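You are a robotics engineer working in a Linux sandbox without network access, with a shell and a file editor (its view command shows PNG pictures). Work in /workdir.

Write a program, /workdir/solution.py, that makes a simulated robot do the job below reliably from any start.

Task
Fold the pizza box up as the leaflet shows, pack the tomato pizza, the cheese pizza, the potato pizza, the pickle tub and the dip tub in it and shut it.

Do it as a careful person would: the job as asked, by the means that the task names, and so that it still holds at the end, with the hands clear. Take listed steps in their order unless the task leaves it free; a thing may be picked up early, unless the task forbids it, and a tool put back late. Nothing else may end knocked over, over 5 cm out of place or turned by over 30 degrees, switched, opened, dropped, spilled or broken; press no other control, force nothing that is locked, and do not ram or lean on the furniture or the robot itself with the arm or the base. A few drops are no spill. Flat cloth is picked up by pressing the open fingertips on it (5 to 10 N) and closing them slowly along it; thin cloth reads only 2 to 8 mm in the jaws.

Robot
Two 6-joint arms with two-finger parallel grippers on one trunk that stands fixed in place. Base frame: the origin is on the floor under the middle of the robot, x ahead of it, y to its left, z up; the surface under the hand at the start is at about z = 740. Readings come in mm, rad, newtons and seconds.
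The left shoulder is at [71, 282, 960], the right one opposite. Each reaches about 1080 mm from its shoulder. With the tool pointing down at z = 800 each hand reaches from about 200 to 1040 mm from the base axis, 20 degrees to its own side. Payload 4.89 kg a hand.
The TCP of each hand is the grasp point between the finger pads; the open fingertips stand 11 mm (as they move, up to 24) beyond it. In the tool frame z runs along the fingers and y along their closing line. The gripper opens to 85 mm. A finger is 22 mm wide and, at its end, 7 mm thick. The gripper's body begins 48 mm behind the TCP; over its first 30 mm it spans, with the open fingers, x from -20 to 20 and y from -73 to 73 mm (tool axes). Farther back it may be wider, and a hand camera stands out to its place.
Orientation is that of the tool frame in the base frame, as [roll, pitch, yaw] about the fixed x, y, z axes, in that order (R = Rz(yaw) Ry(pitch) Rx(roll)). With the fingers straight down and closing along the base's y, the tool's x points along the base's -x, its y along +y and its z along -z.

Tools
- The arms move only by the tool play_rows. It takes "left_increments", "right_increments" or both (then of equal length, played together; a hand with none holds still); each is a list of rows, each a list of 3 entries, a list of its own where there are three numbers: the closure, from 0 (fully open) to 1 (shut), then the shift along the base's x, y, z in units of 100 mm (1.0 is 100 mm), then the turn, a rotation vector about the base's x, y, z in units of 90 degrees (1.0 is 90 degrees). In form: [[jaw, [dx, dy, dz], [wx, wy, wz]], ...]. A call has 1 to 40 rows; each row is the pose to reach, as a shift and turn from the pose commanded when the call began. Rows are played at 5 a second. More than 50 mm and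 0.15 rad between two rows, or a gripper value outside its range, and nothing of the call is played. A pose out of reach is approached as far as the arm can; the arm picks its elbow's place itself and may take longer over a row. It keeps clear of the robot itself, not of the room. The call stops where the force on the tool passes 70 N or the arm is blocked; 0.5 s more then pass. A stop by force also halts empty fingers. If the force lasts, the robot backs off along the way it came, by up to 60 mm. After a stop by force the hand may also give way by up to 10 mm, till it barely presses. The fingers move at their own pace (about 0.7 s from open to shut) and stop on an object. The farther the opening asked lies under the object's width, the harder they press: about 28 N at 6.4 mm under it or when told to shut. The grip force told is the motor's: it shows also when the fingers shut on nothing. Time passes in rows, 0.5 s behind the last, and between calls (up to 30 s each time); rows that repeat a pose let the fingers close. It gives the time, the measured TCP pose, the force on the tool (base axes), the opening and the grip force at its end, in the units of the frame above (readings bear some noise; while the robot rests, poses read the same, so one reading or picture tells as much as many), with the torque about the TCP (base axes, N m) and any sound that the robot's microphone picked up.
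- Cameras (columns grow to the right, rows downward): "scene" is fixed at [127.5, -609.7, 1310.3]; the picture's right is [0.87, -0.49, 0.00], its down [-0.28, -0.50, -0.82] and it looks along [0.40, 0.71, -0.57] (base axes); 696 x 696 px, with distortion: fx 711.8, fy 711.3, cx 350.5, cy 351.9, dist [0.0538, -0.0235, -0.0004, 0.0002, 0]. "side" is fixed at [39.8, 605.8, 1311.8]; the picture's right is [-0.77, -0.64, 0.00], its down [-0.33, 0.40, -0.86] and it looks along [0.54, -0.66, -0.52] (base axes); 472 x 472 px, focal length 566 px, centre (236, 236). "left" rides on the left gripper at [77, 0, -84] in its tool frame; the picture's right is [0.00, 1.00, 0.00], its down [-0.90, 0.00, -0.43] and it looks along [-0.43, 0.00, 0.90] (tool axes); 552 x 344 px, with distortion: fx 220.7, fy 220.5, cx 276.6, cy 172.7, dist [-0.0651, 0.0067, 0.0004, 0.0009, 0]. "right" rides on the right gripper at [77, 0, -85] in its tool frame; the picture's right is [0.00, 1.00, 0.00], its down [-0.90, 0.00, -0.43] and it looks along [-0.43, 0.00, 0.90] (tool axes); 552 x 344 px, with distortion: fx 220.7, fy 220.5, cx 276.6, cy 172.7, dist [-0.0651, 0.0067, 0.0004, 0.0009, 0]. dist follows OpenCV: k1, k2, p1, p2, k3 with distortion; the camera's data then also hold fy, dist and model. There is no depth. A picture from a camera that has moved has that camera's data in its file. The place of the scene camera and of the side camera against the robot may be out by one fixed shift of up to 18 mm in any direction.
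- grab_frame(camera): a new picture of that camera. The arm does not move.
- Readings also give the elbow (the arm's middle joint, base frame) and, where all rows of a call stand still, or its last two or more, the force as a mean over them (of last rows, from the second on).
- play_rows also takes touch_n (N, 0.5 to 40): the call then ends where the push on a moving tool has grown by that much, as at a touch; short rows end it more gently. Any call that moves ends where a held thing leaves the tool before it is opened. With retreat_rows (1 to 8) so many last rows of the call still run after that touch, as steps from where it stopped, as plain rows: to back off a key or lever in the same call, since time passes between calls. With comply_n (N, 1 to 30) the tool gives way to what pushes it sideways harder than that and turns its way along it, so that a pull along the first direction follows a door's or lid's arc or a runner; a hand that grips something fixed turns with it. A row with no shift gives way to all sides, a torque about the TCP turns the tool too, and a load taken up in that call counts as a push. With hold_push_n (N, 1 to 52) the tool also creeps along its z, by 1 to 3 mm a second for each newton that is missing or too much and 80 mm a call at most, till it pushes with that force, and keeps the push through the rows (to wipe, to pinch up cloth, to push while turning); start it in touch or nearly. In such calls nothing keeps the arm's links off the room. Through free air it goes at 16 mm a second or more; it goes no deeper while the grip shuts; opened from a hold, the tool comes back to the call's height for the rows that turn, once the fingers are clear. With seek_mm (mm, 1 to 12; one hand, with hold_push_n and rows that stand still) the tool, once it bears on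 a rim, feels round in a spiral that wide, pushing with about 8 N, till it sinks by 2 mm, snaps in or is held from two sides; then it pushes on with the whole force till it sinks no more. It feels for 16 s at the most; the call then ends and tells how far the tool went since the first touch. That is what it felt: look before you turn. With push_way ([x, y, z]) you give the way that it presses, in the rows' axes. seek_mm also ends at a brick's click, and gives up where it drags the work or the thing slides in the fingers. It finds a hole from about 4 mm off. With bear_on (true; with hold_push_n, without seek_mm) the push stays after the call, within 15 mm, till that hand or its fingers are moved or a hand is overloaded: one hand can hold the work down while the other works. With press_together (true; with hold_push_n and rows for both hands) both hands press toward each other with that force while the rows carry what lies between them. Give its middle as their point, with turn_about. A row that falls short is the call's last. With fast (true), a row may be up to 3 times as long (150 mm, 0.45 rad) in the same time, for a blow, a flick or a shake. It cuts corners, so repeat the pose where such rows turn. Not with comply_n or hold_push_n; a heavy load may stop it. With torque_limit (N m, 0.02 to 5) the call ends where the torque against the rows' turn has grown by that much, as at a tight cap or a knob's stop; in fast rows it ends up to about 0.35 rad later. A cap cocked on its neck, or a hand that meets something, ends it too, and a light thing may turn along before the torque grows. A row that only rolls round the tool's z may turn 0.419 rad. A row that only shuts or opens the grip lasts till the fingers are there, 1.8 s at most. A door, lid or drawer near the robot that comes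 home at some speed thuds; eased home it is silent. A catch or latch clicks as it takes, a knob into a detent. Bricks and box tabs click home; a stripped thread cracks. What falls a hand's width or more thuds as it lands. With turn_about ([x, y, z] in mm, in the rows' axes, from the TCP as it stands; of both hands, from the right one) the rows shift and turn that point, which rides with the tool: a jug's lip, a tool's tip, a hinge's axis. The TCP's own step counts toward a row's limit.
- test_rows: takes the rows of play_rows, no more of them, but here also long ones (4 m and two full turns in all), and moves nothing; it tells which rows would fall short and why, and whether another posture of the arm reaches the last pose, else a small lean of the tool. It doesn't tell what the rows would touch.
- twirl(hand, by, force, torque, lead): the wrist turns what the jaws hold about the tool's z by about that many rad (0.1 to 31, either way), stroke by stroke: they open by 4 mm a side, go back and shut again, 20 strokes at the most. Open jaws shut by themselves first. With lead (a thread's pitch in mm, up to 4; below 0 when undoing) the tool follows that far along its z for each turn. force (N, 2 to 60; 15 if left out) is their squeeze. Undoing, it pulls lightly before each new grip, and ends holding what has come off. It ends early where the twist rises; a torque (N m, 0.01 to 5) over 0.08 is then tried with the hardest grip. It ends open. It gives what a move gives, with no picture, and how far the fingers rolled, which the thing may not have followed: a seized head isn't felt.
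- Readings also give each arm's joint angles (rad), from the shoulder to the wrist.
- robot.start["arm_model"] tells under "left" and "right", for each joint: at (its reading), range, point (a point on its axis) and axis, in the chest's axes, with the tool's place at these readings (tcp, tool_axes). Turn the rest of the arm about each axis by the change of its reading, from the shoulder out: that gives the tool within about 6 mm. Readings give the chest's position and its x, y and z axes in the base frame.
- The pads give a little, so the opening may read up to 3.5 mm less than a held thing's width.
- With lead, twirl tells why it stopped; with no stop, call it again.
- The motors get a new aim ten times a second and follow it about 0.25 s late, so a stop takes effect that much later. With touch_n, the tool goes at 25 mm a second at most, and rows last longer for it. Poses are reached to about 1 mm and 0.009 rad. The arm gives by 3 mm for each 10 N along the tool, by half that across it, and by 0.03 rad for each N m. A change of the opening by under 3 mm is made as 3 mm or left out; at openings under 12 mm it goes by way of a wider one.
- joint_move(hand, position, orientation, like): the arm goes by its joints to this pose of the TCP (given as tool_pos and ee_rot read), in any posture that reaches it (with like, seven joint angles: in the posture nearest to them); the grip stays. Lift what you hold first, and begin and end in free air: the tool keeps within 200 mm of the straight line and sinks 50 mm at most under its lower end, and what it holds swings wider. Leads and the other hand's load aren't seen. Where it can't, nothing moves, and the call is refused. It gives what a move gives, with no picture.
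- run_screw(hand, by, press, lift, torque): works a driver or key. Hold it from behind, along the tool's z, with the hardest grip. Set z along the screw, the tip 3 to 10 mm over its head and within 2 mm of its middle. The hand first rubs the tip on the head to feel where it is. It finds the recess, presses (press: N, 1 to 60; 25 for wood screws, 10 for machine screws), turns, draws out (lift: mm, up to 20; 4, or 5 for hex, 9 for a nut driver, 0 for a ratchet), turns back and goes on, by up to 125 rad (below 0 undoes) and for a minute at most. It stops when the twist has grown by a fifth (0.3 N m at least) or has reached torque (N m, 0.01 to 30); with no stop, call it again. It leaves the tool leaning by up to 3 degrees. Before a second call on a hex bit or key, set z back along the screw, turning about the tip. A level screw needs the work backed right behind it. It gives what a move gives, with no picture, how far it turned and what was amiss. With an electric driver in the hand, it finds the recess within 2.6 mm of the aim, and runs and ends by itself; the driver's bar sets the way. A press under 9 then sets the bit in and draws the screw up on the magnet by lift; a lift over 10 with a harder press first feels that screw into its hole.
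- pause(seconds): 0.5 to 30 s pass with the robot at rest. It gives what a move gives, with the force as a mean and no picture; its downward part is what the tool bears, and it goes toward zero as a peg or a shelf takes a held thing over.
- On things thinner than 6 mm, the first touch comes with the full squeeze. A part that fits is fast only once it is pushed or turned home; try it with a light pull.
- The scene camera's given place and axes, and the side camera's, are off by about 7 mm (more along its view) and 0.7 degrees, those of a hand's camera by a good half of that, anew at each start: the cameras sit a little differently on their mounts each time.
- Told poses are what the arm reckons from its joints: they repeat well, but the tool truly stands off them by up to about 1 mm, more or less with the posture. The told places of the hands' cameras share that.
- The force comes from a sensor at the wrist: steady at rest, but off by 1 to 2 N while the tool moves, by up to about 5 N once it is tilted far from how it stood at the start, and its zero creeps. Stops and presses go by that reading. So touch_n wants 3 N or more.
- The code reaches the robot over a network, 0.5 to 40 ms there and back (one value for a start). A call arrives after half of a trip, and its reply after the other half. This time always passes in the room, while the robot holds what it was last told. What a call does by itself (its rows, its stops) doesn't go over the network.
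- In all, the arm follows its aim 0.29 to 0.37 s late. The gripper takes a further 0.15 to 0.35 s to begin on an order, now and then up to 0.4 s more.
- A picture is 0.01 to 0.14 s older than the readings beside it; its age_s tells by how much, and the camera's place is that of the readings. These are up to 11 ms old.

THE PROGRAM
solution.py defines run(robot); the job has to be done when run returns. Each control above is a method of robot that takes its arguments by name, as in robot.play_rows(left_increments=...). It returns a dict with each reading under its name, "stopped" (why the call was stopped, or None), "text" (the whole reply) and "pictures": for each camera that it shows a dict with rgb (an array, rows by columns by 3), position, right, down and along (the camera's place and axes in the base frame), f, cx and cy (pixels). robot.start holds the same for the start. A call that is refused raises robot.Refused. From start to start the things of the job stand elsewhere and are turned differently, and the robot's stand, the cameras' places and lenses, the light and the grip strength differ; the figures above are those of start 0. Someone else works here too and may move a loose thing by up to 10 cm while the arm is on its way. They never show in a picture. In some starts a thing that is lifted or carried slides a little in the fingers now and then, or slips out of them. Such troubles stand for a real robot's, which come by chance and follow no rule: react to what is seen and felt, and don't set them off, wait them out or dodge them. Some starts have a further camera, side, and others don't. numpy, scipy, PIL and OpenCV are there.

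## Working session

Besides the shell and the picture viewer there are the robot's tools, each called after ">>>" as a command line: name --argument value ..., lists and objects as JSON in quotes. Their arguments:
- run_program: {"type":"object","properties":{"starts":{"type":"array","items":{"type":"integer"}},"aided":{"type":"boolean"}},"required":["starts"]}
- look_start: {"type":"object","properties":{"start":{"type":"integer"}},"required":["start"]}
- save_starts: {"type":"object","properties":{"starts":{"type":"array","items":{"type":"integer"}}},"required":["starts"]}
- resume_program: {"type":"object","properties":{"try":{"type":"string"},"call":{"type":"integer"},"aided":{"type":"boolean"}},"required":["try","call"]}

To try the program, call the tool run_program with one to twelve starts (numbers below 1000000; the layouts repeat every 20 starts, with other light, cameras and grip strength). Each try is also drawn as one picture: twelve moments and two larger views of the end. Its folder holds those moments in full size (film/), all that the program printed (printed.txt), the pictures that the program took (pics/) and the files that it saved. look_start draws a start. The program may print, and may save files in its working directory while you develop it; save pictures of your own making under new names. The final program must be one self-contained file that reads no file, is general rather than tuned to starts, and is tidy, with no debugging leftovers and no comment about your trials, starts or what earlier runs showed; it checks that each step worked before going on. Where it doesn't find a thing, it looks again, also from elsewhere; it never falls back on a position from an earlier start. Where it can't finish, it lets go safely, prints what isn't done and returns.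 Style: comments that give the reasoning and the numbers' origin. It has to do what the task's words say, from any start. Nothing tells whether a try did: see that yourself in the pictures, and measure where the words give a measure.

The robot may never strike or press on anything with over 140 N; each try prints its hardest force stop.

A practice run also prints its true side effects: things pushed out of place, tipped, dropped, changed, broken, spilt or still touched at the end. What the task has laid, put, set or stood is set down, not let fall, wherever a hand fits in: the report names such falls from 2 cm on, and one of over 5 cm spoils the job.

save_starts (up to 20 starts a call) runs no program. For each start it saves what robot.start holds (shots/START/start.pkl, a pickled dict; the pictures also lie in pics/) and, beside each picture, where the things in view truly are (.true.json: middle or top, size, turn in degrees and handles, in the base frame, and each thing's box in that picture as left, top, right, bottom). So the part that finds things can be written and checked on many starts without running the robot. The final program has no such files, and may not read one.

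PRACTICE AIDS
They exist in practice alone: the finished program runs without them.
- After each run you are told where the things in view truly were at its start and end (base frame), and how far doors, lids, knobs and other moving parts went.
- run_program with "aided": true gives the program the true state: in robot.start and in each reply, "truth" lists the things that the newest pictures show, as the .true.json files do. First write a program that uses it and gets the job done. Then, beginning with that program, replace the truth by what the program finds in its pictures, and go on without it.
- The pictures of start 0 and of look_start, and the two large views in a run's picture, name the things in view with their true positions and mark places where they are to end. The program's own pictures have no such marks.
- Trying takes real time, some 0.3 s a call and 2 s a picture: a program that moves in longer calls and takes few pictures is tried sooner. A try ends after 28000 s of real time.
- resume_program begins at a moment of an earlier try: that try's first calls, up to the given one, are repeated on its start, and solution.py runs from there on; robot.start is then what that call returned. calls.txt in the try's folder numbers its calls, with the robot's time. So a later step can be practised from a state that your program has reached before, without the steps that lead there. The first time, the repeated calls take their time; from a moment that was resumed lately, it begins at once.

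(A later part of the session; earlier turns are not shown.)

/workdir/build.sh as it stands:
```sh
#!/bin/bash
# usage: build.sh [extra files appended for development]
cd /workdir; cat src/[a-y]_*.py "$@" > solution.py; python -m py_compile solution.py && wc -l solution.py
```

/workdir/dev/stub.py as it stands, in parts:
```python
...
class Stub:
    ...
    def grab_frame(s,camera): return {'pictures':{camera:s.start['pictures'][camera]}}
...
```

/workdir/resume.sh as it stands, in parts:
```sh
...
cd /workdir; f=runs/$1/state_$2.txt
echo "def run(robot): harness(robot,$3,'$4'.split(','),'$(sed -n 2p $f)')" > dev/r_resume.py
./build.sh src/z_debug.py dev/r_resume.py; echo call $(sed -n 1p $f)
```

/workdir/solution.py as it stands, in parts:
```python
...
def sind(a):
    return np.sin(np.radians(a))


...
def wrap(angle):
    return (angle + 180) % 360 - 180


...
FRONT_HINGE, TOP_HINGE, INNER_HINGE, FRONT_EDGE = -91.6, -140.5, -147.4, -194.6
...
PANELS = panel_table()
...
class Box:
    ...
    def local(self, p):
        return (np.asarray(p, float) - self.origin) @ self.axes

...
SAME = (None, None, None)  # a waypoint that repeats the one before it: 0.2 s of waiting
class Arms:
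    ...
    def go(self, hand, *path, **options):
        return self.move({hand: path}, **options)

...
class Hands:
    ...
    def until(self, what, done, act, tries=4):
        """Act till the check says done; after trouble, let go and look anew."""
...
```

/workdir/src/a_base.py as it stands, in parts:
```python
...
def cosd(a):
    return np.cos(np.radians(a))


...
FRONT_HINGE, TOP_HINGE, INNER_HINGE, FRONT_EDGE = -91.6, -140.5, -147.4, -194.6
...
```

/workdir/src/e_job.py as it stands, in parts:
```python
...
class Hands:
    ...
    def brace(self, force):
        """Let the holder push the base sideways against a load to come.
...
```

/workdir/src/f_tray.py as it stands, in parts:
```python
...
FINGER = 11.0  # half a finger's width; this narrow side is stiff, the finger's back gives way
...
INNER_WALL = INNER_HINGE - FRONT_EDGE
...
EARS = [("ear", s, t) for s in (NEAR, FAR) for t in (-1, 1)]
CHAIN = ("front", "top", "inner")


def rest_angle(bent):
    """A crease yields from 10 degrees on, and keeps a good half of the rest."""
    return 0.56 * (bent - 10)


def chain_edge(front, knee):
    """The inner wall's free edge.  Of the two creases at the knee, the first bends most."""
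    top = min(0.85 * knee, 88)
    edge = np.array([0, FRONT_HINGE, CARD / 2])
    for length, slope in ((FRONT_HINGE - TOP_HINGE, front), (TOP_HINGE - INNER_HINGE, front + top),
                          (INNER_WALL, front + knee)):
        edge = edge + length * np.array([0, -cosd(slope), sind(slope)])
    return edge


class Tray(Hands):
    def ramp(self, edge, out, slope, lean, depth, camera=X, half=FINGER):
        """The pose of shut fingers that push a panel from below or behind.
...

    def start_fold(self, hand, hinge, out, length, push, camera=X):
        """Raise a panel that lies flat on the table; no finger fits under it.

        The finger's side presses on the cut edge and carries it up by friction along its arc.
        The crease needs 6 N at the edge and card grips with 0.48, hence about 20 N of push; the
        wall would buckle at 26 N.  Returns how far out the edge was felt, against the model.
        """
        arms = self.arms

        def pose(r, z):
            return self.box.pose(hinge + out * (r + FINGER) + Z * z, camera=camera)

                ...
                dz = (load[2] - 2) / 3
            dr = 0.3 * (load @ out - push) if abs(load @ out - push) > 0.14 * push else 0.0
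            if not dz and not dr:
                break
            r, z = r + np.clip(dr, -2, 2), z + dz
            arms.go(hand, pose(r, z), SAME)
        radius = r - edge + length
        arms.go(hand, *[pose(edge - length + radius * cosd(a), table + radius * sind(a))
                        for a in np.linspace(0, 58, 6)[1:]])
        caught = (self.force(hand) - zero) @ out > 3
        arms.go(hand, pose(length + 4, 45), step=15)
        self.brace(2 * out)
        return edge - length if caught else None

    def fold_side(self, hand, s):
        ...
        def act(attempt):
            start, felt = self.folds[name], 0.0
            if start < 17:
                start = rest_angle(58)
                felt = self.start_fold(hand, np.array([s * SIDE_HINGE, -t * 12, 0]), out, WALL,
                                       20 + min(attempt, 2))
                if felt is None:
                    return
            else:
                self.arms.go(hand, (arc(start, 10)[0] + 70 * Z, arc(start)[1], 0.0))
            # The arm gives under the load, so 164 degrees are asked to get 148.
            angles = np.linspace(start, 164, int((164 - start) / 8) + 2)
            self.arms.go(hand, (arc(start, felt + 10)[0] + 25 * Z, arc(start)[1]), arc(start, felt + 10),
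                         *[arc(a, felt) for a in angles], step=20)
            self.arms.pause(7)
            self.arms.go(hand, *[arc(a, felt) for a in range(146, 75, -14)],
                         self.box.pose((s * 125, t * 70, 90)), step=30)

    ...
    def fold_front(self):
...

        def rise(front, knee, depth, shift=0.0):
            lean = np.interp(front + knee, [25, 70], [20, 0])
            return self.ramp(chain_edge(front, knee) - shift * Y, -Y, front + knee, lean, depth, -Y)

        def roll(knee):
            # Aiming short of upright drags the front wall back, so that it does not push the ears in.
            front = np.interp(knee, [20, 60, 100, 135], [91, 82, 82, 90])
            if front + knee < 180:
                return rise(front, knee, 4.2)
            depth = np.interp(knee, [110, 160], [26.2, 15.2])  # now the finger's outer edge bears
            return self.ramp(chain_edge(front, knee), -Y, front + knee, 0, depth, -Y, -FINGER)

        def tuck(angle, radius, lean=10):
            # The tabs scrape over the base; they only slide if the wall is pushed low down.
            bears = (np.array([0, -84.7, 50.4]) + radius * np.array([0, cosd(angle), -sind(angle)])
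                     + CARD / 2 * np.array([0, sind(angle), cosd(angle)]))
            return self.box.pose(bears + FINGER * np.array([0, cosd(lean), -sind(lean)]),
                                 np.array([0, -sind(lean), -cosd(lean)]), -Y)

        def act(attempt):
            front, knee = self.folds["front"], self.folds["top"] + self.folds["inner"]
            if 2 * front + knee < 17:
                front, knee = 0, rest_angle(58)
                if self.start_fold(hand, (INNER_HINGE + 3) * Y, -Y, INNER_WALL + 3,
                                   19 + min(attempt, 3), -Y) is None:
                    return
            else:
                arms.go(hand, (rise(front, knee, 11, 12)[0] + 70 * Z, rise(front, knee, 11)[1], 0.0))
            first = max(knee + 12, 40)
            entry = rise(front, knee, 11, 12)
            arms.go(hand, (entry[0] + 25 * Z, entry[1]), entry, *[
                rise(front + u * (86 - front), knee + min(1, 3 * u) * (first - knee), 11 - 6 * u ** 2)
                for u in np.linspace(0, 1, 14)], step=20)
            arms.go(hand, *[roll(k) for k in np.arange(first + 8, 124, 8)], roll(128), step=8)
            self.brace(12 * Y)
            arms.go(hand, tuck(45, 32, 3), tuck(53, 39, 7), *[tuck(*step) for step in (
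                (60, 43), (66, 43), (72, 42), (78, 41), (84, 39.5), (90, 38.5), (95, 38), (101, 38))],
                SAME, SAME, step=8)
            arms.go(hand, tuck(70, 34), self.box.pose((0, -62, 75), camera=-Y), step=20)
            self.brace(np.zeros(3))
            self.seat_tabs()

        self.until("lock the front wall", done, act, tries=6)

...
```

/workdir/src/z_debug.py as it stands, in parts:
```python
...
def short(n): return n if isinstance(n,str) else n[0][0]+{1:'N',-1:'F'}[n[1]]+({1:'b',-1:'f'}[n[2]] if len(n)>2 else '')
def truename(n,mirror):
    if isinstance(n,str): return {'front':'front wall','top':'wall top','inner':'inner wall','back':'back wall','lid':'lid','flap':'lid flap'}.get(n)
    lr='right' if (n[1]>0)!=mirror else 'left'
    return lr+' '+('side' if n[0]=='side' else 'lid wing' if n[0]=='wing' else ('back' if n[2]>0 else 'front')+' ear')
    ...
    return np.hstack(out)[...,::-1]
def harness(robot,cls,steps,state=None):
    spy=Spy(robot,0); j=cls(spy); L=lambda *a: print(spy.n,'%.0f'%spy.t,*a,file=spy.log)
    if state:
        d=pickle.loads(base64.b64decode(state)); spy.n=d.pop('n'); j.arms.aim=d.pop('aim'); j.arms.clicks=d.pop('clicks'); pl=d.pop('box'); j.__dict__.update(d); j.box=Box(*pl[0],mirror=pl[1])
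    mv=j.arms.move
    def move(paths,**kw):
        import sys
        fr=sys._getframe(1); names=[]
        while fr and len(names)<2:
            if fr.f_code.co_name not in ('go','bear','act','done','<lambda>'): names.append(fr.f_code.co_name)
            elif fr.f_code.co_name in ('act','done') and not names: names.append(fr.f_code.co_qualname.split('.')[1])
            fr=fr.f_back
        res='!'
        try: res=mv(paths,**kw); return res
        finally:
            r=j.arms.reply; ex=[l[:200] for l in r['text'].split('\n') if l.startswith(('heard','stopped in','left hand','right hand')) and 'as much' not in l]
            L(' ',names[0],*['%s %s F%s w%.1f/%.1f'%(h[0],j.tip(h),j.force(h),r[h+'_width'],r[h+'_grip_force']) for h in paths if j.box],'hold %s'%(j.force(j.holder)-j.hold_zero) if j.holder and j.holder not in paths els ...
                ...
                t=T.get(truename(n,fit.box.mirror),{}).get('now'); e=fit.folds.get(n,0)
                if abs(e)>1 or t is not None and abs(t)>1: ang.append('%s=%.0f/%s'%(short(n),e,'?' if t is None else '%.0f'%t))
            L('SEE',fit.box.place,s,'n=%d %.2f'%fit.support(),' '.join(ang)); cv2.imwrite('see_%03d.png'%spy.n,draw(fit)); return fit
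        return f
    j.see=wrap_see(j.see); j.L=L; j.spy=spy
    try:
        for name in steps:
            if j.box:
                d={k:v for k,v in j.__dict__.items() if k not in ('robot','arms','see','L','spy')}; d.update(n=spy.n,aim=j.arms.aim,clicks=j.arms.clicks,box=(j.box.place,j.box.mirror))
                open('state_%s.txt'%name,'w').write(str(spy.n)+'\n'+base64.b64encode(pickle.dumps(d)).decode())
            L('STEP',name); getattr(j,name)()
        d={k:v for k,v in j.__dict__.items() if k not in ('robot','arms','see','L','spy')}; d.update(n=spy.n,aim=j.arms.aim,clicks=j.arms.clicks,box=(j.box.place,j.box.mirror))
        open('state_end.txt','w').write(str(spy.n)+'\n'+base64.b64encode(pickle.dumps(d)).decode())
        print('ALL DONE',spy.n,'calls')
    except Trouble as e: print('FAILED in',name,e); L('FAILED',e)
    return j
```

```bash
cd /workdir && python - <<'EOF'
p='src/z_debug.py'; s=open(p).read()
s=s.replace("def harness(robot,cls,steps,state=None):","FINE={}\ndef harness(robot,cls,steps,state=None):")
s=s.replace("""        res='!'
        try: res=mv(paths,**kw); return res
        finally:""","""        n=FINE.get(names[0]); m=max(map(len,paths.values()))
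        if n and m>n and 'touch_n' not in kw and 'hold_push_n' not in kw:
            for a in range(0,m,n): one({h:list(p[a:a+n]) or [SAME] for h,p in paths.items()},names,kw); peek()
            return None
        res=one(paths,names,kw)
        if n and 'touch_n' not in kw and m>2: peek()
        return res
    def peek():
        T={}
        for c in ('left','right','scene'):
            spy.grab_frame(camera=c); T.update(spy.T)
        ang=[]
        for n in PANELS:
            if n=='base' or n[0]=='tab': continue
            t=T.get(truename(n,j.box.mirror),{}).get('now')
            if t is not None and abs(t)>1: ang.append('%s=%.0f'%(short(n),t))
        tb=T.get('pizza box'); L('      true',' '.join(ang),np.r_[j.box.local(tb['centre'])[:2],wrap(tb['yaw']-j.box.place[2])] if tb else '')
    j.peek=peek
    def one(paths,names,kw):
        res='!'
        try: res=mv(paths,**kw); return res
        finally:""")
s=s.replace("('robot','arms','see','L','spy')","('robot','arms','see','L','spy','peek')")
open(p,'w').write(s)
p='src/f_tray.py'; s=open(p).read()
s=s.replace('''    """The inner wall's free edge.  Of the two creases at the knee, the first bends most."""
    top = min(0.85 * knee, 88)
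''','''    """The inner wall's free edge.

    Of the two creases at the knee, the inner one first gives as far as it has been bent before;
    then the top one, which bears the greater moment, yields till the strip lies on the ears.
    """
    top = np.interp(knee, [0, 10 + INNER_BEND, 88 + INNER_BEND], [0, 10, 88])
''')
s=s.replace('''CHAIN = ("front", "top", "inner")
''','''CHAIN = ("front", "top", "inner")
INNER_BEND = 36  # just enough to leave a finger's gap; from 60 on, this crease would take all bending
''')
s=s.replace("def start_fold(self, hand, hinge, out, length, push, camera=X):","def start_fold(self, hand, hinge, out, length, push, angle, camera=X):")
s=s.replace("for a in np.linspace(0, 58, 6)[1:]])","for a in np.linspace(0, angle, angle // 10 + 1)[1:]])")
s=s.replace("arms.go(hand, pose(length + 4, 45), step=15)","arms.go(hand, pose(length + 6, 0.8 * angle), step=15)")
s=s.replace("20 + min(attempt, 2))","20 + min(attempt, 2), 58)")
s=s.replace('''                front, knee = 0, rest_angle(58)
                if self.start_fold(hand, (INNER_HINGE + 3) * Y, -Y, INNER_WALL + 3,
                                   19 + min(attempt, 3), -Y) is None:''','''                front, knee = 0, rest_angle(INNER_BEND)
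                if self.start_fold(hand, (INNER_HINGE + 3) * Y, -Y, INNER_WALL + 3,
                                   18 + min(attempt, 3), INNER_BEND - 4, -Y) is None:''')
s=s.replace('''            lean = np.interp(front + knee, [25, 70], [20, 0])
            return self.ramp(chain_edge(front, knee) - shift * Y, -Y, front + knee, lean, depth, -Y)
''','''            lean, edge = np.interp(front + knee, [30, 70], [12, 0]), chain_edge(front, knee)
            depth = min(depth, edge[2] - 2.5 - 2 * FINGER * sind(lean))  # 1 mm over the table
            return self.ramp(edge - shift * Y, -Y, front + knee, lean, depth, -Y)
''')
s=s.replace("front = np.interp(knee, [20, 60, 100, 135], [91, 82, 82, 90])","front = np.interp(knee, [40, 70, 110, 135], [89, 86, 86, 90])")
s=s.replace("first = max(knee + 12, 40)","first = max(knee + 12, 28)")
s=s.replace('''self.until("lock the front wall", done, act, tries=6)''','''self.until("lock the front wall", done, act, tries=FRONT_TRIES)''')
s=s.replace('''CHAIN = (''','''FRONT_TRIES = 1\nCHAIN = (''',1)
open(p,'w').write(s)
EOF
sed -i 's#echo "def run(robot): harness(robot,$3#echo "FINE.update(${5:-dict()})\ndef run(robot): harness(robot,$3#; s#^echo "FINE#echo -e "FINE#' resume.sh; cat resume.sh; ./resume.sh 049_start6 fold_front Tray fold_front "fold_front=3,start_fold=9"; tail -c 300 solution.py | cut -c1-100; grep -n "^FINE" solution.py
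```

```text
#!/bin/bash
# usage: resume.sh RUNDIR STATE CLASS step,step   -> builds solution.py, prints the call number
cd /workdir; f=runs/$1/state_$2.txt
echo -e "FINE.update(${5:-dict()})
def run(robot): harness(robot,$3,'$4'.split(','),'$(sed -n 2p $f)')" > dev/r_resume.py
./build.sh src/z_debug.py dev/r_resume.py; echo call $(sed -n 1p $f)
979 solution.py
call 78
sv5R0lGJoK2gmQwgAAAAAAAAAAJSGlFKUh5RoGGgGaAlLAIWUaAuHlFKUKEsBSwOFlGgmiUMYmpmZmZkxgUBmZmZmZrZkwAAAAAA
915:FINE={}
978:FINE.update(fold_front=3,start_fold=9)
```

```bash
cd /workdir && sed -n '1,2p;76,80p' runs/049_start6/calls.txt; wc -l runs/049_start6/calls.txt
```

```text
1 2.1 s play_rows
2 2.1 s grab_frame
76 158.0 s play_rows
77 159.7 s play_rows
78 159.7 s grab_frame
79 161.6 s play_rows
80 162.7 s play_rows
173 runs/049_start6/calls.txt
```

>>> resume_program --try "049_start6" --call 78 --aided true

```text
start 6: the program ran to its end; ended at 223 s after 96 calls; force stops 0; side effects: pz box is still touched; picture: runs/050_start6/film.png
truly, at the start (base frame, mm): pizza box middle [509.0, 21.0, 741.0], turned -170.0 degrees; tomato pizza middle [765.0, 108.0, 750.0], turned 124.0 degrees; pizza box inside top [510.0, 20.0, 743.0], turned -170.0 degrees; cheese pizza middle [728.0, -128.0, 750.0], turned 83.0 degrees; potato pizza middle [749.0, -263.0, 750.0], turned 123.0 degrees; pickle tub middle [718.0, -27.0, 750.0], turned 129.0 degrees; dip tub middle [611.0, -397.0, 750.0], turned 17.0 degrees; pizza box lid flap middle [566.0, -308.0, 741.0], turned to 0.0 degrees (shut 90.0, open 0.0); pizza box front wall middle [490.0, 136.0, 741.0], turned to -0.0 degrees (shut 90.0, open 0.0); pizza box left front ear middle [599.0, 156.0, 741.0], turned to -0.0 degrees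 (shut 90.0, open 0.0); small croquette middle [520.0, -515.0, 759.0], turned -90.0 degrees; pizza box wall top middle [485.0, 164.0, 741.0], turned to -0.0 degrees (shut 90.0, open 0.0); pizza box inner wall middle [480.0, 191.0, 741.0], turned to 0.0 degrees (shut 90.0, open 0.0); pizza box left side middle [619.0, 40.0, 741.0], turned to 0.0 degrees (shut 90.0, open 0.0); pizza box lid middle [548.0, -203.0, 741.0], turned to 0.0 degrees (shut 90.0, open 0.0); chicken bite middle [442.0, -510.0, 758.0], turned -90.0 degrees
truly, at the end (base frame, mm): pizza box middle [507.0, 20.0, 741.0], turned -170.0 degrees; tomato pizza middle [765.0, 108.0, 750.0], turned 124.0 degrees; pizza box inside top [507.0, 19.0, 743.0], turned -170.0 degrees; cheese pizza middle [728.0, -128.0, 750.0], turned 83.0 degrees; potato pizza middle [749.0, -263.0, 750.0], turned 123.0 degrees; pickle tub middle [718.0, -27.0, 750.0], turned 129.0 degrees; dip tub middle [611.0, -397.0, 750.0], turned 17.0 degrees; pizza box left back ear middle [582.0, -58.0, 767.0], turned to 86.2 degrees (shut 90.0, open 0.0); pizza box back wall middle [527.0, -94.0, 741.0], turned to 0.4 degrees (shut 90.0, open 0.0); pizza box right back ear middle [463.0, -79.0, 767.0], turned to 85.8 degrees (shut 90.0, open 0.0); pizza box left side middle [594.0, 36.0, 766.0], turned to 87.1 degrees (shut 90.0, open 0.0); pizza box right side middle [421.0, 5.0, 766.0], turned to 87.4 degrees (shut 90.0, open 0.0); pizza box left front ear middle [549.0, 120.0, 767.0], turned to 85.6 degrees (shut 90.0, open 0.0); pizza box right front ear middle [434.0, 99.0, 767.0], turned to 86.2 degrees (shut 90.0, open 0.0); pizza box front wall middle [487.0, 135.0, 742.0], turned to 0.5 degrees (shut 90.0, open 0.0); pizza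 box lid middle [546.0, -203.0, 742.0], turned to -0.3 degrees (shut 90.0, open 0.0)
truly, parts that move: pizza box lid flap turns from 90 (shut) to 0 (open) degrees: 0 at the start, 0 to 0 on the way, 0 at the end; pizza box front wall turns from 90 (shut) to 0 (open) degrees: -0 at the start, -0.1 to 0.6 on the way, 0.5 at the end; pizza box left front ear turns from 90 (shut) to 0 (open) degrees: -0 at the start, -38.4 to 85.7 on the way, 85.6 at the end; pizza box wall top turns from 90 (shut) to 0 (open) degrees: -0 at the start, -0 to 14.3 on the way, 0.2 at the end; pizza box inner wall turns from 90 (shut) to 0 (open) degrees: 0 at the start, 0 to 15.5 on the way, 1.2 at the end; pizza box left side turns from 90 (shut) to 0 (open) degrees: 0 at the start, 0 to 92.9 on the way, 87.1 at the end; pizza box lid turns from 90 (shut) to 0 (open) degrees: 0 at the start, -0.3 to 0 on the way, -0.3 at the end; pizza box back wall turns from 90 (shut) to 0 (open) degrees: 0.3 at the start, 0 to 0.4 on the way, 0.4 at the end
FAILED in fold_front could not lock the front wall
```

```bash
cd /workdir && sed -n '/SEE/,$p' runs/050_start6/log.txt | cut -c1-170 | sed 's/ e[NF]b=[0-9]*//g; s/w0.0\/[0-9.]*//'
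```

```text
86 173 SEE [507.3  21.1 190.2] err [0.3 0.1 0.2] n=165 0.94 front=1/0 sN=84/87 eNf=88/86/86 sF=85/87 eFf=88/86/86
87 176   brace r [-1.6 30.9  3. ] F[ 0.3  9.5 47.2]   
88 179   start_fold l [  -0.7 -191.8   30.2] F[-0.6  0.8  0.6]  hold [-0.6  7.3 48.8] 
91 179       true sN=87 eNf=86 sF=87 eFf=86 [ 0.3  0.1 -0.2]
92 181   start_fold l [  -0.8 -211.9    4.3] F[-0.6  1.   0.2]  hold [-0.2  7.7 49.3] 
95 181       true sN=87 sF=87 eFf=86 [ 0.3  0.1 -0.2]
96 183   start_fold l [  -0.2 -211.8    0.2] F[-0.5  0.7  0.6]  hold [-0.5  7.4 48.8] touch
97 184   start_fold l [  -0.6 -209.4    0.4] F[-0.  -0.1  0.6]  hold [-0.4  7.1 49.2] 
98 186   start_fold l [   0.2 -205.5    1. ] F[-1.1  0.5  0.2]  hold [-0.4  6.9 49. ] touch
99 187   start_fold l [  -1.  -205.2    0. ] F[ -1.3 -22.    1.4]  hold [-0.2  8.4 49. ] 
102 187       true sN=87 sF=87 eFf=86 [ 0.3  0.1 -0.2]
103 188   start_fold l [  -1.  -205.1   -0.1] F[ -0.1 -19.    3.3]  hold [-0.4  7.9 48.8] 
104 189   start_fold l [  -0.7 -198.9   25.2] F[  1.9 -18.8   6.9]  hold [-0.6  8.4 48.9] 
107 189       true top=14 inner=16 sN=87 sF=87 eFf=86 [ 0.3  0.1 -0.2]
108 190   start_fold l [  -0.6 -211.    25.2] F[-0.3  0.6  0.2]  hold [-0.2  7.9 49.3] 
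109 191   brace r [-1.5 30.8  3. ] F[ 2.   3.3 51.9]   
110 192   brace r [-1.5 30.8  3. ] F[-4.8  1.3 48.2]   
111 194   fold_front l [  -0.9 -202.5    3.3] F[-0.4  0.7  0.8]  hold [-3.4  1.1 48.5] 
114 194       true inner=1 sN=87 sF=87 eFf=86 [ 0.3  0.1 -0.2]
115 195   fold_front l [  -0.5 -188.4   40.7] F[-0.4  0.9  0.1]  hold [-3.5  1.1 48.8] 
118 195       true inner=1 sN=87 eNf=86 sF=87 [ 0.3  0.1 -0.2]
119 197   fold_front l [  -0.6 -164.    70.6] F[-0.4  0.8  0. ]  hold [-3.7  0.8 48.3] 
122 197       true inner=1 sN=87 sF=87 eFf=86 [ 0.3  0.1 -0.2]
123 198   fold_front l [  -0.6 -133.9   88.6] F[-0.7  0.4  0. ]  hold [-3.3  1.2 48.5] 
126 198       true sN=87 eNf=86 sF=87 eFf=86 [ 0.3  0.1 -0.2]
127 199   fold_front l [  -0.9 -101.1   95.9] F[-0.7  1.3  0.7]  hold [-3.1  0.9 48.6] 
130 199       true sN=87 eNf=86 sF=87 eFf=86 [ 0.3  0.1 -0.2]
131 200   fold_front l [ -0.8 -90.   96.2] F[-0.4  0.4  0.6]  hold [-3.1  1.1 48.4] 
134 200       true sN=87 eNf=86 sF=87 eFf=86 [ 0.3  0.1 -0.2]
135 202   fold_front l [ -0.3 -71.1  86. ] F[0.  0.6 0.3]  hold [-3.2  1.2 48.7] 
138 202       true sN=87 eNf=86 sF=87 eFf=86 [ 0.3  0.1 -0.2]
139 203   fold_front l [ -0.3 -61.6  69.9] F[-0.5  0.9  0.2]  hold [-3.   1.2 48.9] 
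142 203       true sN=87 eNf=86 sF=87 eFf=86 [ 0.3  0.1 -0.2]
143 204   fold_front l [ -1.2 -57.   52.5] F[-0.6  0.3  0.9]  hold [-3.   1.5 49. ] 
146 204       true sN=87 eNf=86 sF=87 eFf=86 [ 0.3  0.1 -0.2]
147 206   fold_front l [ -1.2 -53.7  37.3] F[-0.6  0.4  0.6]  hold [-3.   1.  48.4] 
150 206       true sN=87 eNf=86 sF=87 eFf=86 [ 0.3  0.1 -0.2]
151 207   brace r [-1.3 30.9  2.9] F[ -0.3 -10.5  51.2]   
152 209   fold_front l [ -1.4 -50.9  12.3] F[-1.   0.8  0.9]  hold [ 1.9 -9.5 51.2] 
155 209       true sN=87 eNf=86 sF=87 eFf=86 [ 0.3  0.1 -0.2]
156 210   fold_front l [ -0.8 -63.6   8.7] F[-0.3  0.8  0. ]  hold [ 1.  -9.9 51.5] 
159 210       true sN=87 eNf=86 sF=87 eFf=86 [ 0.3  0.1 -0.2]
160 211   fold_front l [ -0.8 -75.5  10.5] F[0.2 1.2 1.1]  hold [ 1.3 -9.8 51.5] 
163 211       true sN=87 eNf=86 sF=87 eFf=86 [ 0.3  0.1 -0.2]
164 212   fold_front l [ -1.3 -79.6  11. ] F[-0.7  1.1  0.7]  hold [ 1.1 -9.5 51.4] 
167 212       true sN=87 eNf=86 sF=87 eFf=86 [ 0.3  0.1 -0.2]
168 214   fold_front l [ -0.6 -62.4  75.1] F[-0.3  1.1  1. ]  hold [ 1.  -8.5 51.1] 
169 215   brace r [-1.6 31.4  2.8] F[ 0.6 -1.1 52.3]   
170 216   seat_tabs l [ -0.4 -80.3  58.4] F[-0.6  1.9  0.8]  hold [ 2.3 -1.1 52.3] 
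171 218   seat_tabs l [ -1.  -80.6  17.2] F[-0.5  0.6  0.7]  hold [ 2.3 -1.1 52.4] 
172 219   seat_tabs l [ -0.2 -80.2  52.3] F[-0.3  0.8  0.3]  hold [ 2.  -1.5 52.3] 
173 223   look l [ -10.3 -150.5  230.3] F[-0.1  0.3  0.1] w85.0/0.1 hold [ 1.6 -1.1 52. ] 
174 223 SEE [507.1  20.7 190.2] err [0.1 0.7 0.2] n=165 0.95 front=2/0 sN=84/87 eNf=88/86/86 sF=85/87 eFf=88/86/86
174 223 FAILED could not lock the front wall
```

```bash
cd /workdir && python - <<'EOF'
p='src/f_tray.py'; s=open(p).read()
s=s.replace("INNER_BEND = 36 ","INNER_BEND = 42 ").replace("INNER_BEND - 4, -Y","INNER_BEND + 12, -Y")
s=s.replace("[89, 86, 86, 90]","[90, 90, 89, 90]")
open(p,'w').write(s)
EOF
./resume.sh 049_start6 fold_front Tray fold_front "fold_front=3,start_fold=9"
```

```text
979 solution.py
call 78
```

>>> resume_program --try "049_start6" --call 78 --aided true

```text
start 6: the program ran to its end; ended at 223 s after 96 calls; force stops 0; side effects: pz box is still touched; picture: runs/051_start6/film.png
truly, at the start (base frame, mm): pizza box middle [509.0, 21.0, 741.0], turned -170.0 degrees; tomato pizza middle [765.0, 108.0, 750.0], turned 124.0 degrees; pizza box inside top [510.0, 20.0, 743.0], turned -170.0 degrees; cheese pizza middle [728.0, -128.0, 750.0], turned 83.0 degrees; potato pizza middle [749.0, -263.0, 750.0], turned 123.0 degrees; pickle tub middle [718.0, -27.0, 750.0], turned 129.0 degrees; dip tub middle [611.0, -397.0, 750.0], turned 17.0 degrees; pizza box lid flap middle [566.0, -308.0, 741.0], turned to 0.0 degrees (shut 90.0, open 0.0); pizza box front wall middle [490.0, 136.0, 741.0], turned to -0.0 degrees (shut 90.0, open 0.0); pizza box left front ear middle [599.0, 156.0, 741.0], turned to -0.0 degrees (shut 90.0, open 0.0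); small croquette middle [520.0, -515.0, 759.0], turned -90.0 degrees; pizza box wall top middle [485.0, 164.0, 741.0], turned to -0.0 degrees (shut 90.0, open 0.0); pizza box inner wall middle [480.0, 191.0, 741.0], turned to 0.0 degrees (shut 90.0, open 0.0); pizza box left side middle [619.0, 40.0, 741.0], turned to 0.0 degrees (shut 90.0, open 0.0); pizza box lid middle [548.0, -203.0, 741.0], turned to 0.0 degrees (shut 90.0, open 0.0); chicken bite middle [442.0, -510.0, 758.0], turned -90.0 degrees
truly, at the end (base frame, mm): pizza box middle [507.0, 22.0, 741.0], turned -170.0 degrees; tomato pizza middle [765.0, 108.0, 750.0], turned 124.0 degrees; pizza box inside top [507.0, 20.0, 743.0], turned -170.0 degrees; cheese pizza middle [728.0, -128.0, 750.0], turned 83.0 degrees; potato pizza middle [749.0, -263.0, 750.0], turned 123.0 degrees; pickle tub middle [718.0, -27.0, 750.0], turned 129.0 degrees; dip tub middle [611.0, -397.0, 750.0], turned 17.0 degrees; pizza box left back ear middle [580.0, -57.0, 765.0], turned to 86.1 degrees (shut 90.0, open 0.0); pizza box back wall middle [527.0, -93.0, 742.0], turned to 0.7 degrees (shut 90.0, open 0.0); pizza box right back ear middle [465.0, -77.0, 765.0], turned to 85.7 degrees (shut 90.0, open 0.0); pizza box left side middle [591.0, 37.0, 766.0], turned to 90.8 degrees (shut 90.0, open 0.0); pizza box right side middle [422.0, 7.0, 766.0], turned to 90.8 degrees (shut 90.0, open 0.0); pizza box left front ear middle [547.0, 120.0, 766.0], turned to 87.5 degrees (shut 90.0, open 0.0); pizza box right front ear middle [435.0, 100.0, 766.0], turned to 87.5 degrees (shut 90.0, open 0.0); pizza box front wall middle [487.0, 130.0, 758.0], turned to 41.5 degrees (shut 90.0, open 0.0); pizza box inner wall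 middle [487.0, 133.0, 797.0], turned to 72.8 degrees (shut 90.0, open 0.0)
truly, parts that move: pizza box lid flap turns from 90 (shut) to 0 (open) degrees: 0 at the start, 0 to 0 on the way, 0 at the end; pizza box front wall turns from 90 (shut) to 0 (open) degrees: -0 at the start, -0.1 to 90.8 on the way, 41.5 at the end; pizza box left front ear turns from 90 (shut) to 0 (open) degrees: -0 at the start, -0 to 90.1 on the way, 87.5 at the end; pizza box wall top turns from 90 (shut) to 0 (open) degrees: -0 at the start, -0 to 49.5 on the way, 23.1 at the end; pizza box inner wall turns from 90 (shut) to 0 (open) degrees: 0 at the start, 0 to 133.8 on the way, 72.8 at the end; pizza box left side turns from 90 (shut) to 0 (open) degrees: 0 at the start, 0 to 90.9 on the way, 90.8 at the end; pizza box lid turns from 90 (shut) to 0 (open) degrees: 0 at the start, -0.2 to 0 on the way, -0.2 at the end; pizza box right front ear turns from 90 (shut) to 0 (open) degrees: 86.2 at the start, 86.2 to 90.1 on the way, 87.5 at the end
FAILED in fold_front could not lock the front wall
```

```bash
cd /workdir && sed -n '/touch/,$p' runs/051_start6/log.txt | cut -c1-170 | sed 's/ e[NF]b=[0-9/]*//g; s/w0.0\/[0-9.]*//'
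```

```text
96 182   start_fold l [  -0.1 -211.7    0.4] F[-0.   1.   0.5]  hold [-0.9  6.6 48.6] touch
97 183   start_fold l [  -0.4 -209.7    0.4] F[-0.5  0.3  0.4]  hold [-0.6  6.5 48.8] 
98 185   start_fold l [  -0.1 -205.2    0.8] F[-1.2 -0.5  0. ]  hold [-0.5  6.3 49.2] touch
99 186   start_fold l [  -0.9 -205.1    0. ] F[ -1.9 -21.5   1.1]  hold [-0.5  7.3 48.9] 
102 186       true sN=87 eNf=86 sF=87 [-0.1  0.1 -0.2]
103 187   start_fold l [  -0.7 -205.    -0.1] F[ -1.4 -17.7   0.5]  hold [-0.6  7.5 48.8] 
104 189   start_fold l [  -0.7 -183.5   39.9] F[ 0.4 -8.6  9.2]  hold [-0.7  7.3 48.6] 
107 189       true top=10 inner=48 sN=87 eNf=86 sF=87 [-0.1  0.1 -0.2]
108 190   start_fold l [   0.2 -211.4   43. ] F[-0.6  0.5  0.2]  hold [-0.3  7.4 49.3] 
109 191   brace r [-2.7 30.7  2.7] F[-0.3  5.3 49.1]   
110 192   brace r [-2.7 30.6  2.8] F[-1.2  0.9 48.9]   
111 194   fold_front l [  -0.8 -201.4    3.3] F[-0.5  0.6  0.8]  hold [ 0.2  0.9 49.6] 
114 194       true inner=20 sN=87 eNf=86 sF=87 [-0.1  0.1 -0.2]
115 195   fold_front l [  -0.2 -187.4   42.3] F[-0.8 -0.8 -0.8]  hold [-0.7  0.6 48.8] 
118 195       true front=11 top=7 inner=32 sN=87 eNf=86 sF=87 [-0.1  0.1 -0.2]
119 197   fold_front l [  -0.1 -163.5   70.9] F[-0.2 -1.8  0.2]  hold [ 0.   0.6 48.7] 
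122 197       true front=26 top=10 inner=40 sN=87 eNf=86 sF=87 [-0.1  0.1 -0.2]
123 198   fold_front l [   0.1 -132.4   88.7] F[-1.3 -1.3  0.6]  hold [-0.2  0.7 49.1] 
126 198       true front=48 top=10 inner=41 sN=87 eNf=86 sF=87 [-0.1  0.1 -0.2]
127 199   fold_front l [ -0.4 -99.5  95.9] F[-1.2 -0.4  1.3]  hold [ 0.1  0.8 49.1] 
130 199       true front=71 top=9 inner=37 sN=87 eNf=88 sF=87 [-0.1  0.1 -0.2]
131 200   fold_front l [ -0.2 -89.1  95.7] F[-1.  -0.9  1.4]  hold [-0.2  1.  48.8] 
134 200       true front=78 top=8 inner=36 sN=87 eNf=88 sF=87 [-0.1  0.1 -0.2]
135 202   fold_front l [ -0.2 -67.7  84.3] F[-0.3 -2.1  1.8]  hold [-0.2  0.4 48.9] 
138 202       true front=90 top=11 inner=40 sN=87 eNf=90 sF=87 [-0.1  0.1 -0.2]
139 203   fold_front l [ -0.4 -57.3  67.3] F[-0.2 -1.1  3.6]  hold [-0.1  0.8 48.9] 
142 203       true front=90 top=22 inner=55 eNf=90 sF=87 eFf=90 [-0.1  0.1 -0.2]
143 204   fold_front l [ -0.2 -54.4  54. ] F[-0.4 -1.2  6.6]  hold [-0.2  1.  49.1] 
146 204       true front=90 top=25 inner=74 eNf=90 sF=87 eFf=90 [-0.1  0.1 -0.2]
147 206   fold_front l [ -0.3 -52.5  38.2] F[-0.7  0.8  4.5]  hold [-0.6  1.4 48.5] 
150 206       true front=90 top=25 inner=104 eNf=90 sF=87 eFf=90 [-0.1  0.1 -0.2]
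151 207   brace r [-2.7 30.8  2.7] F[ -2.4 -11.9  50.4]   
152 209   fold_front l [ -0.4 -49.8  12.2] F[-0.9  4.5  1.5]  hold [ -1.3 -11.6  50.7] 
155 209       true front=88 top=19 inner=122 eNf=89 sF=88 eFf=89 [-0.1  0.1 -0.2]
156 210   fold_front l [ -0.  -59.    5.9] F[-2.  15.5 -9.4]  hold [ -0.8 -12.2  50.8] 
159 210       true front=90 top=24 inner=134 eNf=90 sF=89 eFf=90 [-0.1  0.1 -0.2]
160 211   fold_front l [  1.  -66.9   4.4] F[ -0.1  27.9 -17.9]  hold [ -0.1 -15.8  50.7] 
163 211       true front=91 top=37 inner=130 eNf=90 sF=89 eFf=90 [-0.3 -0.9 -0.2]
164 213   fold_front l [  0.9 -71.6   5.7] F[ -1.2  21.6 -13.2]  hold [ -0.8 -15.9  49.7] 
167 213       true front=91 top=50 inner=127 eNf=90 sF=90 eFf=90 [ 0.7 -1.1 -0.2]
168 214   fold_front l [  0.1 -61.5  74.5] F[-0.3  1.3  0.8]  hold [ -1.3 -14.1  49.1] 
169 215   brace r [-2.1 29.8  2.8] F[ 0.2 -1.6 50. ]   
170 216   seat_tabs l [ -0.3 -79.7  58.4] F[-0.7  0.6  1.9]  hold [ 1.2 -2.2 49.6] 
171 219   seat_tabs l [ -0.4 -79.6  51.2] F[ 4.2 -0.9 24.5]  hold [ 0.2 -2.1 49. ] 
172 220   seat_tabs l [ -0.3 -80.2  75.9] F[-0.3  1.1  0.1]  hold [ 0.6 -2.  49.1] 
173 223   look l [  -9.7 -149.5  230.7] F[-0.3  1.   0.5] w85.0/0.1 hold [ 1.1 -1.7 49.9] 
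174 223 SEE [506.6  22.3 190.4] err [-0.4  0.3  0.4] n=162 0.95 front=37/42 top=51/? inner=45/73 sN=87/91 eNf=88/88 sF=88/91 eFf=88/88
174 223 FAILED could not lock the front wall
```

```bash
cd /workdir && python - <<'EOF'
p='src/f_tray.py'; s=open(p).read()
old=s[s.index("        def rise(front, knee, depth, shift=0.0):"):s.index("        def tuck(angle")]
new='''        def rise(front, knee, depth, shift=0.0):
            lean, edge = np.interp(front + knee, [30, 70], [12, 0]), chain_edge(front, knee)
            depth = min(depth, edge[2] - 2.5 - 2 * FINGER * sind(lean))  # 1 mm over the table
            return self.ramp(edge - shift * Y, -Y, front + knee, lean, depth, -Y)

        def roll(knee, radius, give=0.0):
            # Once the inner wall points downward, the finger's outer edge bears on it.
            edge = chain_edge(90, knee) + give * np.array([0, cosd(knee), -sind(knee)])
            return self.ramp(edge, -Y, 90 + knee, 0, INNER_WALL - radius, -Y,
                             FINGER if knee <= 90 else -FINGER)

'''
s=s.replace(old,new)
old=s[s.index("            first = max(knee + 12, 28)"):s.index("            self.brace(12 * Y)")]
new='''            entry = rise(front, knee, 11, 12)
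            arms.go(hand, (entry[0] + 25 * Z, entry[1]), entry, *[
                rise(front + u * (88 - front), knee + np.interp(u, [0, 0.3, 0.6, 1], [0, 22, 22, 12]),
                     np.interp(u, [0.5, 1], [11, 33])) for u in np.linspace(0, 1, 15)], step=20)
            # The crease that has been bent more is the softer one.  Only a push close to the knee
            # (12 N, under which the arm gives 5 mm) makes the top crease yield all the same.
            arms.go(hand, *[roll(k, 14, np.interp(k, [36, 54], [1, 5])) for k in range(36, 91, 6)],
                    SAME, SAME, SAME)
            arms.go(hand, roll(90, 14, -1), roll(90, 43), *[roll(k, np.interp(k, [110, 128], [21, 25]))
                                                            for k in range(98, 129, 6)], step=8)
'''
s=s.replace(old,new)
open(p,'w').write(s)
EOF
./resume.sh 049_start6 fold_front Tray fold_front "fold_front=4"
```

```text
981 solution.py
call 78
```

>>> resume_program --try "049_start6" --call 78 --aided true

```text
start 6: the program ran to its end; ended at 224 s after 83 calls; force stops 0; side effects: pz box is still touched; picture: runs/052_start6/film.png
truly, at the start (base frame, mm): pizza box middle [509.0, 21.0, 741.0], turned -170.0 degrees; tomato pizza middle [765.0, 108.0, 750.0], turned 124.0 degrees; pizza box inside top [510.0, 20.0, 743.0], turned -170.0 degrees; cheese pizza middle [728.0, -128.0, 750.0], turned 83.0 degrees; potato pizza middle [749.0, -263.0, 750.0], turned 123.0 degrees; pickle tub middle [718.0, -27.0, 750.0], turned 129.0 degrees; dip tub middle [611.0, -397.0, 750.0], turned 17.0 degrees; pizza box lid flap middle [566.0, -308.0, 741.0], turned to 0.0 degrees (shut 90.0, open 0.0); pizza box front wall middle [490.0, 136.0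, 741.0], turned to -0.0 degrees (shut 90.0, open 0.0); pizza box left front ear middle [599.0, 156.0, 741.0], turned to -0.0 degrees (shut 90.0, open 0.0); small croquette middle [520.0, -515.0, 759.0], turned -90.0 degrees; pizza box wall top middle [485.0, 164.0, 741.0], turned to -0.0 degrees (shut 90.0, open 0.0); pizza box inner wall middle [480.0, 191.0, 741.0], turned to 0.0 degrees (shut 90.0, open 0.0); pizza box left side middle [619.0, 40.0, 741.0], turned to 0.0 degrees (shut 90.0, open 0.0); pizza box lid middle [548.0, -203.0, 741.0], turned to 0.0 degrees (shut 90.0, open 0.0); chicken bite middle [442.0, -510.0, 758.0], turned -90.0 degrees
truly, at the end (base frame, mm): pizza box middle [507.0, 20.0, 741.0], turned -170.0 degrees; tomato pizza middle [765.0, 108.0, 750.0], turned 124.0 degrees; pizza box inside top [508.0, 19.0, 743.0], turned -170.0 degrees; cheese pizza middle [728.0, -128.0, 750.0], turned 83.0 degrees; potato pizza middle [749.0, -263.0, 750.0], turned 123.0 degrees; pickle tub middle [718.0, -27.0, 750.0], turned 129.0 degrees; dip tub middle [611.0, -397.0, 750.0], turned 17.0 degrees; pizza box left back ear middle [582.0, -58.0, 767.0], turned to 86.1 degrees (shut 90.0, open 0.0); pizza box back wall middle [527.0, -94.0, 741.0], turned to 0.3 degrees (shut 90.0, open 0.0); pizza box right back ear middle [464.0, -79.0, 767.0], turned to 85.8 degrees (shut 90.0, open 0.0); pizza box left side middle [594.0, 36.0, 766.0], turned to 87.4 degrees (shut 90.0, open 0.0); pizza box right side middle [421.0, 5.0, 766.0], turned to 87.4 degrees (shut 90.0, open 0.0); pizza box left front ear middle [549.0, 120.0, 767.0], turned to 85.7 degrees (shut 90.0, open 0.0); pizza box right front ear middle [434.0, 99.0, 767.0], turned to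 86.3 degrees (shut 90.0, open 0.0); pizza box front wall middle [488.0, 131.0, 755.0], turned to 32.2 degrees (shut 90.0, open 0.0); pizza box wall top middle [484.0, 155.0, 770.0], turned to 0.0 degrees (shut 90.0, open 0.0)
truly, parts that move: pizza box lid flap turns from 90 (shut) to 0 (open) degrees: 0 at the start, 0 to 0 on the way, 0 at the end; pizza box front wall turns from 90 (shut) to 0 (open) degrees: -0 at the start, -0.2 to 62.9 on the way, 32.2 at the end; pizza box left front ear turns from 90 (shut) to 0 (open) degrees: -0 at the start, -0 to 86.7 on the way, 85.7 at the end; pizza box wall top turns from 90 (shut) to 0 (open) degrees: -0 at the start, -0 to 13.9 on the way, 0 at the end; pizza box inner wall turns from 90 (shut) to 0 (open) degrees: 0 at the start, 0 to 104.6 on the way, 57.3 at the end; pizza box left side turns from 90 (shut) to 0 (open) degrees: 0 at the start, 0 to 87.4 on the way, 87.4 at the end; pizza box lid turns from 90 (shut) to 0 (open) degrees: 0 at the start, -0.2 to 0 on the way, -0.2 at the end; pizza box right front ear turns from 90 (shut) to 0 (open) degrees: 86.2 at the start, 86.2 to 86.8 on the way, 86.3 at the end
FAILED in fold_front could not lock the front wall
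```

```bash
cd /workdir && sed -n '/fold_front l/,$p' runs/052_start6/log.txt | cut -c1-170 | sed 's/ e[NF]b=[0-9/]*//g; s/w0.0\/[0-9.]*//'
```

```text
98 193   fold_front l [  -0.9 -197.9   17.3] F[-1.2 -2.4  0.4]  hold [-0.3  1.1 49.2] 
101 193       true front=2 top=3 inner=25 sN=87 eNf=86 sF=87 [-0.2  0.2 -0.2]
102 194   fold_front l [   0.  -166.4   64.7] F[-1.  -1.6 -0.5]  hold [ 0.2  1.4 49.2] 
105 194       true front=23 top=11 inner=42 sN=87 eNf=86 sF=87 [-0.2  0.2 -0.2]
106 196   fold_front l [  -0.4 -131.3   79.7] F[ 0.1 -2.3  2.4]  hold [-0.3  1.8 49.1] 
109 196       true front=42 top=14 inner=52 sN=87 eNf=86 sF=87 [-0.2  0.2 -0.2]
110 197   fold_front l [  -0.7 -104.5   73.9] F[-1.4 -1.9  2.8]  hold [-0.1  1.7 49.6] 
113 197       true front=52 top=14 inner=74 eNf=86 sF=87 eFf=86 [-0.2  0.2 -0.2]
114 198   fold_front l [ -0.6 -98.6  71.3] F[-0.8 -1.1  2.8]  hold [-0.3  1.9 49.4] 
117 198       true front=55 top=14 inner=79 eNf=86 sF=87 eFf=86 [-0.2  0.2 -0.2]
118 200   fold_front l [ -0.6 -87.8  63.1] F[ 0.3 -1.   3.6]  hold [-0.2  1.8 49.3] 
121 200       true front=61 top=14 inner=90 eNf=86 sF=87 eFf=86 [-0.2  0.2 -0.2]
122 201   fold_front l [ -1.1 -84.1  56.1] F[-1.4  0.1  3.6]  hold [-0.1  1.9 49.1] 
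125 201       true front=63 top=13 inner=100 eNf=87 sF=87 eFf=86 [-0.2  0.2 -0.2]
126 203   fold_front l [ -0.7 -83.5  52.9] F[-0.3 -1.2  5.8]  hold [ 0.   1.8 49.4] 
129 203       true front=63 top=13 inner=104 eNf=87 sF=87 eFf=87 [-0.2  0.2 -0.2]
130 204   fold_front l [ -0.7 -83.5  52.9] F[-0.6 -1.3  5.8]  hold [-0.1  1.9 49.3] 
133 204       true front=63 top=12 inner=105 eNf=87 sF=87 eFf=87 [-0.2  0.2 -0.2]
134 206   fold_front l [ -0.4 -53.6  49.7] F[-0.8  0.2  0.6]  hold [ 0.1  1.5 49.5] 
137 206       true front=32 inner=57 eNf=86 sF=87 eFf=86 [-0.2  0.2 -0.2]
138 207   fold_front l [ -0.1 -52.7  37. ] F[0.3 1.  0.6]  hold [-0.3  1.4 49.5] 
141 207       true front=32 inner=57 eNf=86 sF=87 eFf=86 [-0.2  0.2 -0.2]
142 208   brace r [-2.2 31.3  2.8] F[ -3.1 -11.6  50.9]   
143 210   fold_front l [ -0.7 -54.8   9.7] F[-0.7  0.8  0.4]  hold [ -1.8 -11.4  51. ] 
146 210       true front=32 inner=57 eNf=86 sF=87 eFf=86 [-0.2  0.2 -0.2]
147 212   fold_front l [ -0.4 -72.   10. ] F[-0.7  1.1 -0.4]  hold [ -1.6 -10.9  50.8] 
150 212       true front=32 inner=57 eNf=86 sF=87 eFf=86 [-0.2  0.2 -0.2]
151 213   fold_front l [ -0.7 -79.7  10.8] F[-0.9  1.5  0. ]  hold [ -1.3 -10.6  50.9] 
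154 213       true front=32 inner=57 eNf=86 sF=87 eFf=86 [-0.2  0.2 -0.2]
155 215   fold_front l [ -0.3 -62.4  74.6] F[-0.5  0.4  0.1]  hold [-1.7 -9.5 50.8] 
156 216   brace r [-2.1 31.8  2.8] F[ 0.2 -0.8 49.9]   
157 217   seat_tabs l [ -0.6 -79.7  58.4] F[-0.9  1.1  0.9]  hold [ 1.8 -0.5 50.6] 
158 219   seat_tabs l [ -0.2 -80.   13.7] F[-0.9  0.6  0.8]  hold [ 1.5 -0.7 50.2] 
159 220   seat_tabs l [ -0.2 -80.4  48.7] F[-0.3  1.1 -0.3]  hold [ 1.2 -0.6 49.7] 
160 224   look l [ -10.  -149.8  230.1] F[0.  0.8 0. ] w85.0/0.0 hold [ 0.9 -0.5 49.8] 
161 224 SEE [507.3  20.  190.2] err [0.3 0.  0.2] n=168 0.95 front=30/32 top=36/0 inner=15/? sN=84/87 eNf=88/86 sF=85/87 eFf=88/86
161 224 FAILED could not lock the front wall
```

```bash
cd /workdir && cp src/f_tray.py dev/keep/f_tray_052.py && python - <<'EOF'
p='src/f_tray.py'; s=open(p).read()
s=s.replace("INNER_BEND = 42 ","INNER_BEND = 12 ")
s=s.replace('''                front, knee = 0, rest_angle(INNER_BEND)
                if self.start_fold(hand, (INNER_HINGE + 3) * Y, -Y, INNER_WALL + 3,
                                   18 + min(attempt, 3), INNER_BEND + 12, -Y) is None:''','''                front, knee = 0, rest_angle(48)
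                if self.start_fold(hand, TOP_HINGE * Y, -Y, TOP_HINGE - FRONT_EDGE, 12, 56, -Y) is None:''')
old=s[s.index("            entry = rise(front, knee, 11, 12)"):s.index("            self.brace(12 * Y)")]
new='''            entry = rise(front, knee, 11, 12)
            arms.go(hand, (entry[0] + 25 * Z, entry[1]), entry, *[
                rise(front + u * (86 - front), knee + min(1, 3 * u) * 20, 11 - 6 * u ** 2)
                for u in np.linspace(0, 1, 14)], step=20)
            arms.go(hand, *[roll(k, 43 if k <= 90 else np.interp(k, [110, 128], [21, 25]))
                            for k in range(48, 129, 8)], step=8)
'''
s=s.replace(old,new)
open(p,'w').write(s)
EOF
./resume.sh 049_start6 fold_front Tray fold_front "fold_front=4,start_fold=9"
```

```text
976 solution.py
call 78
```

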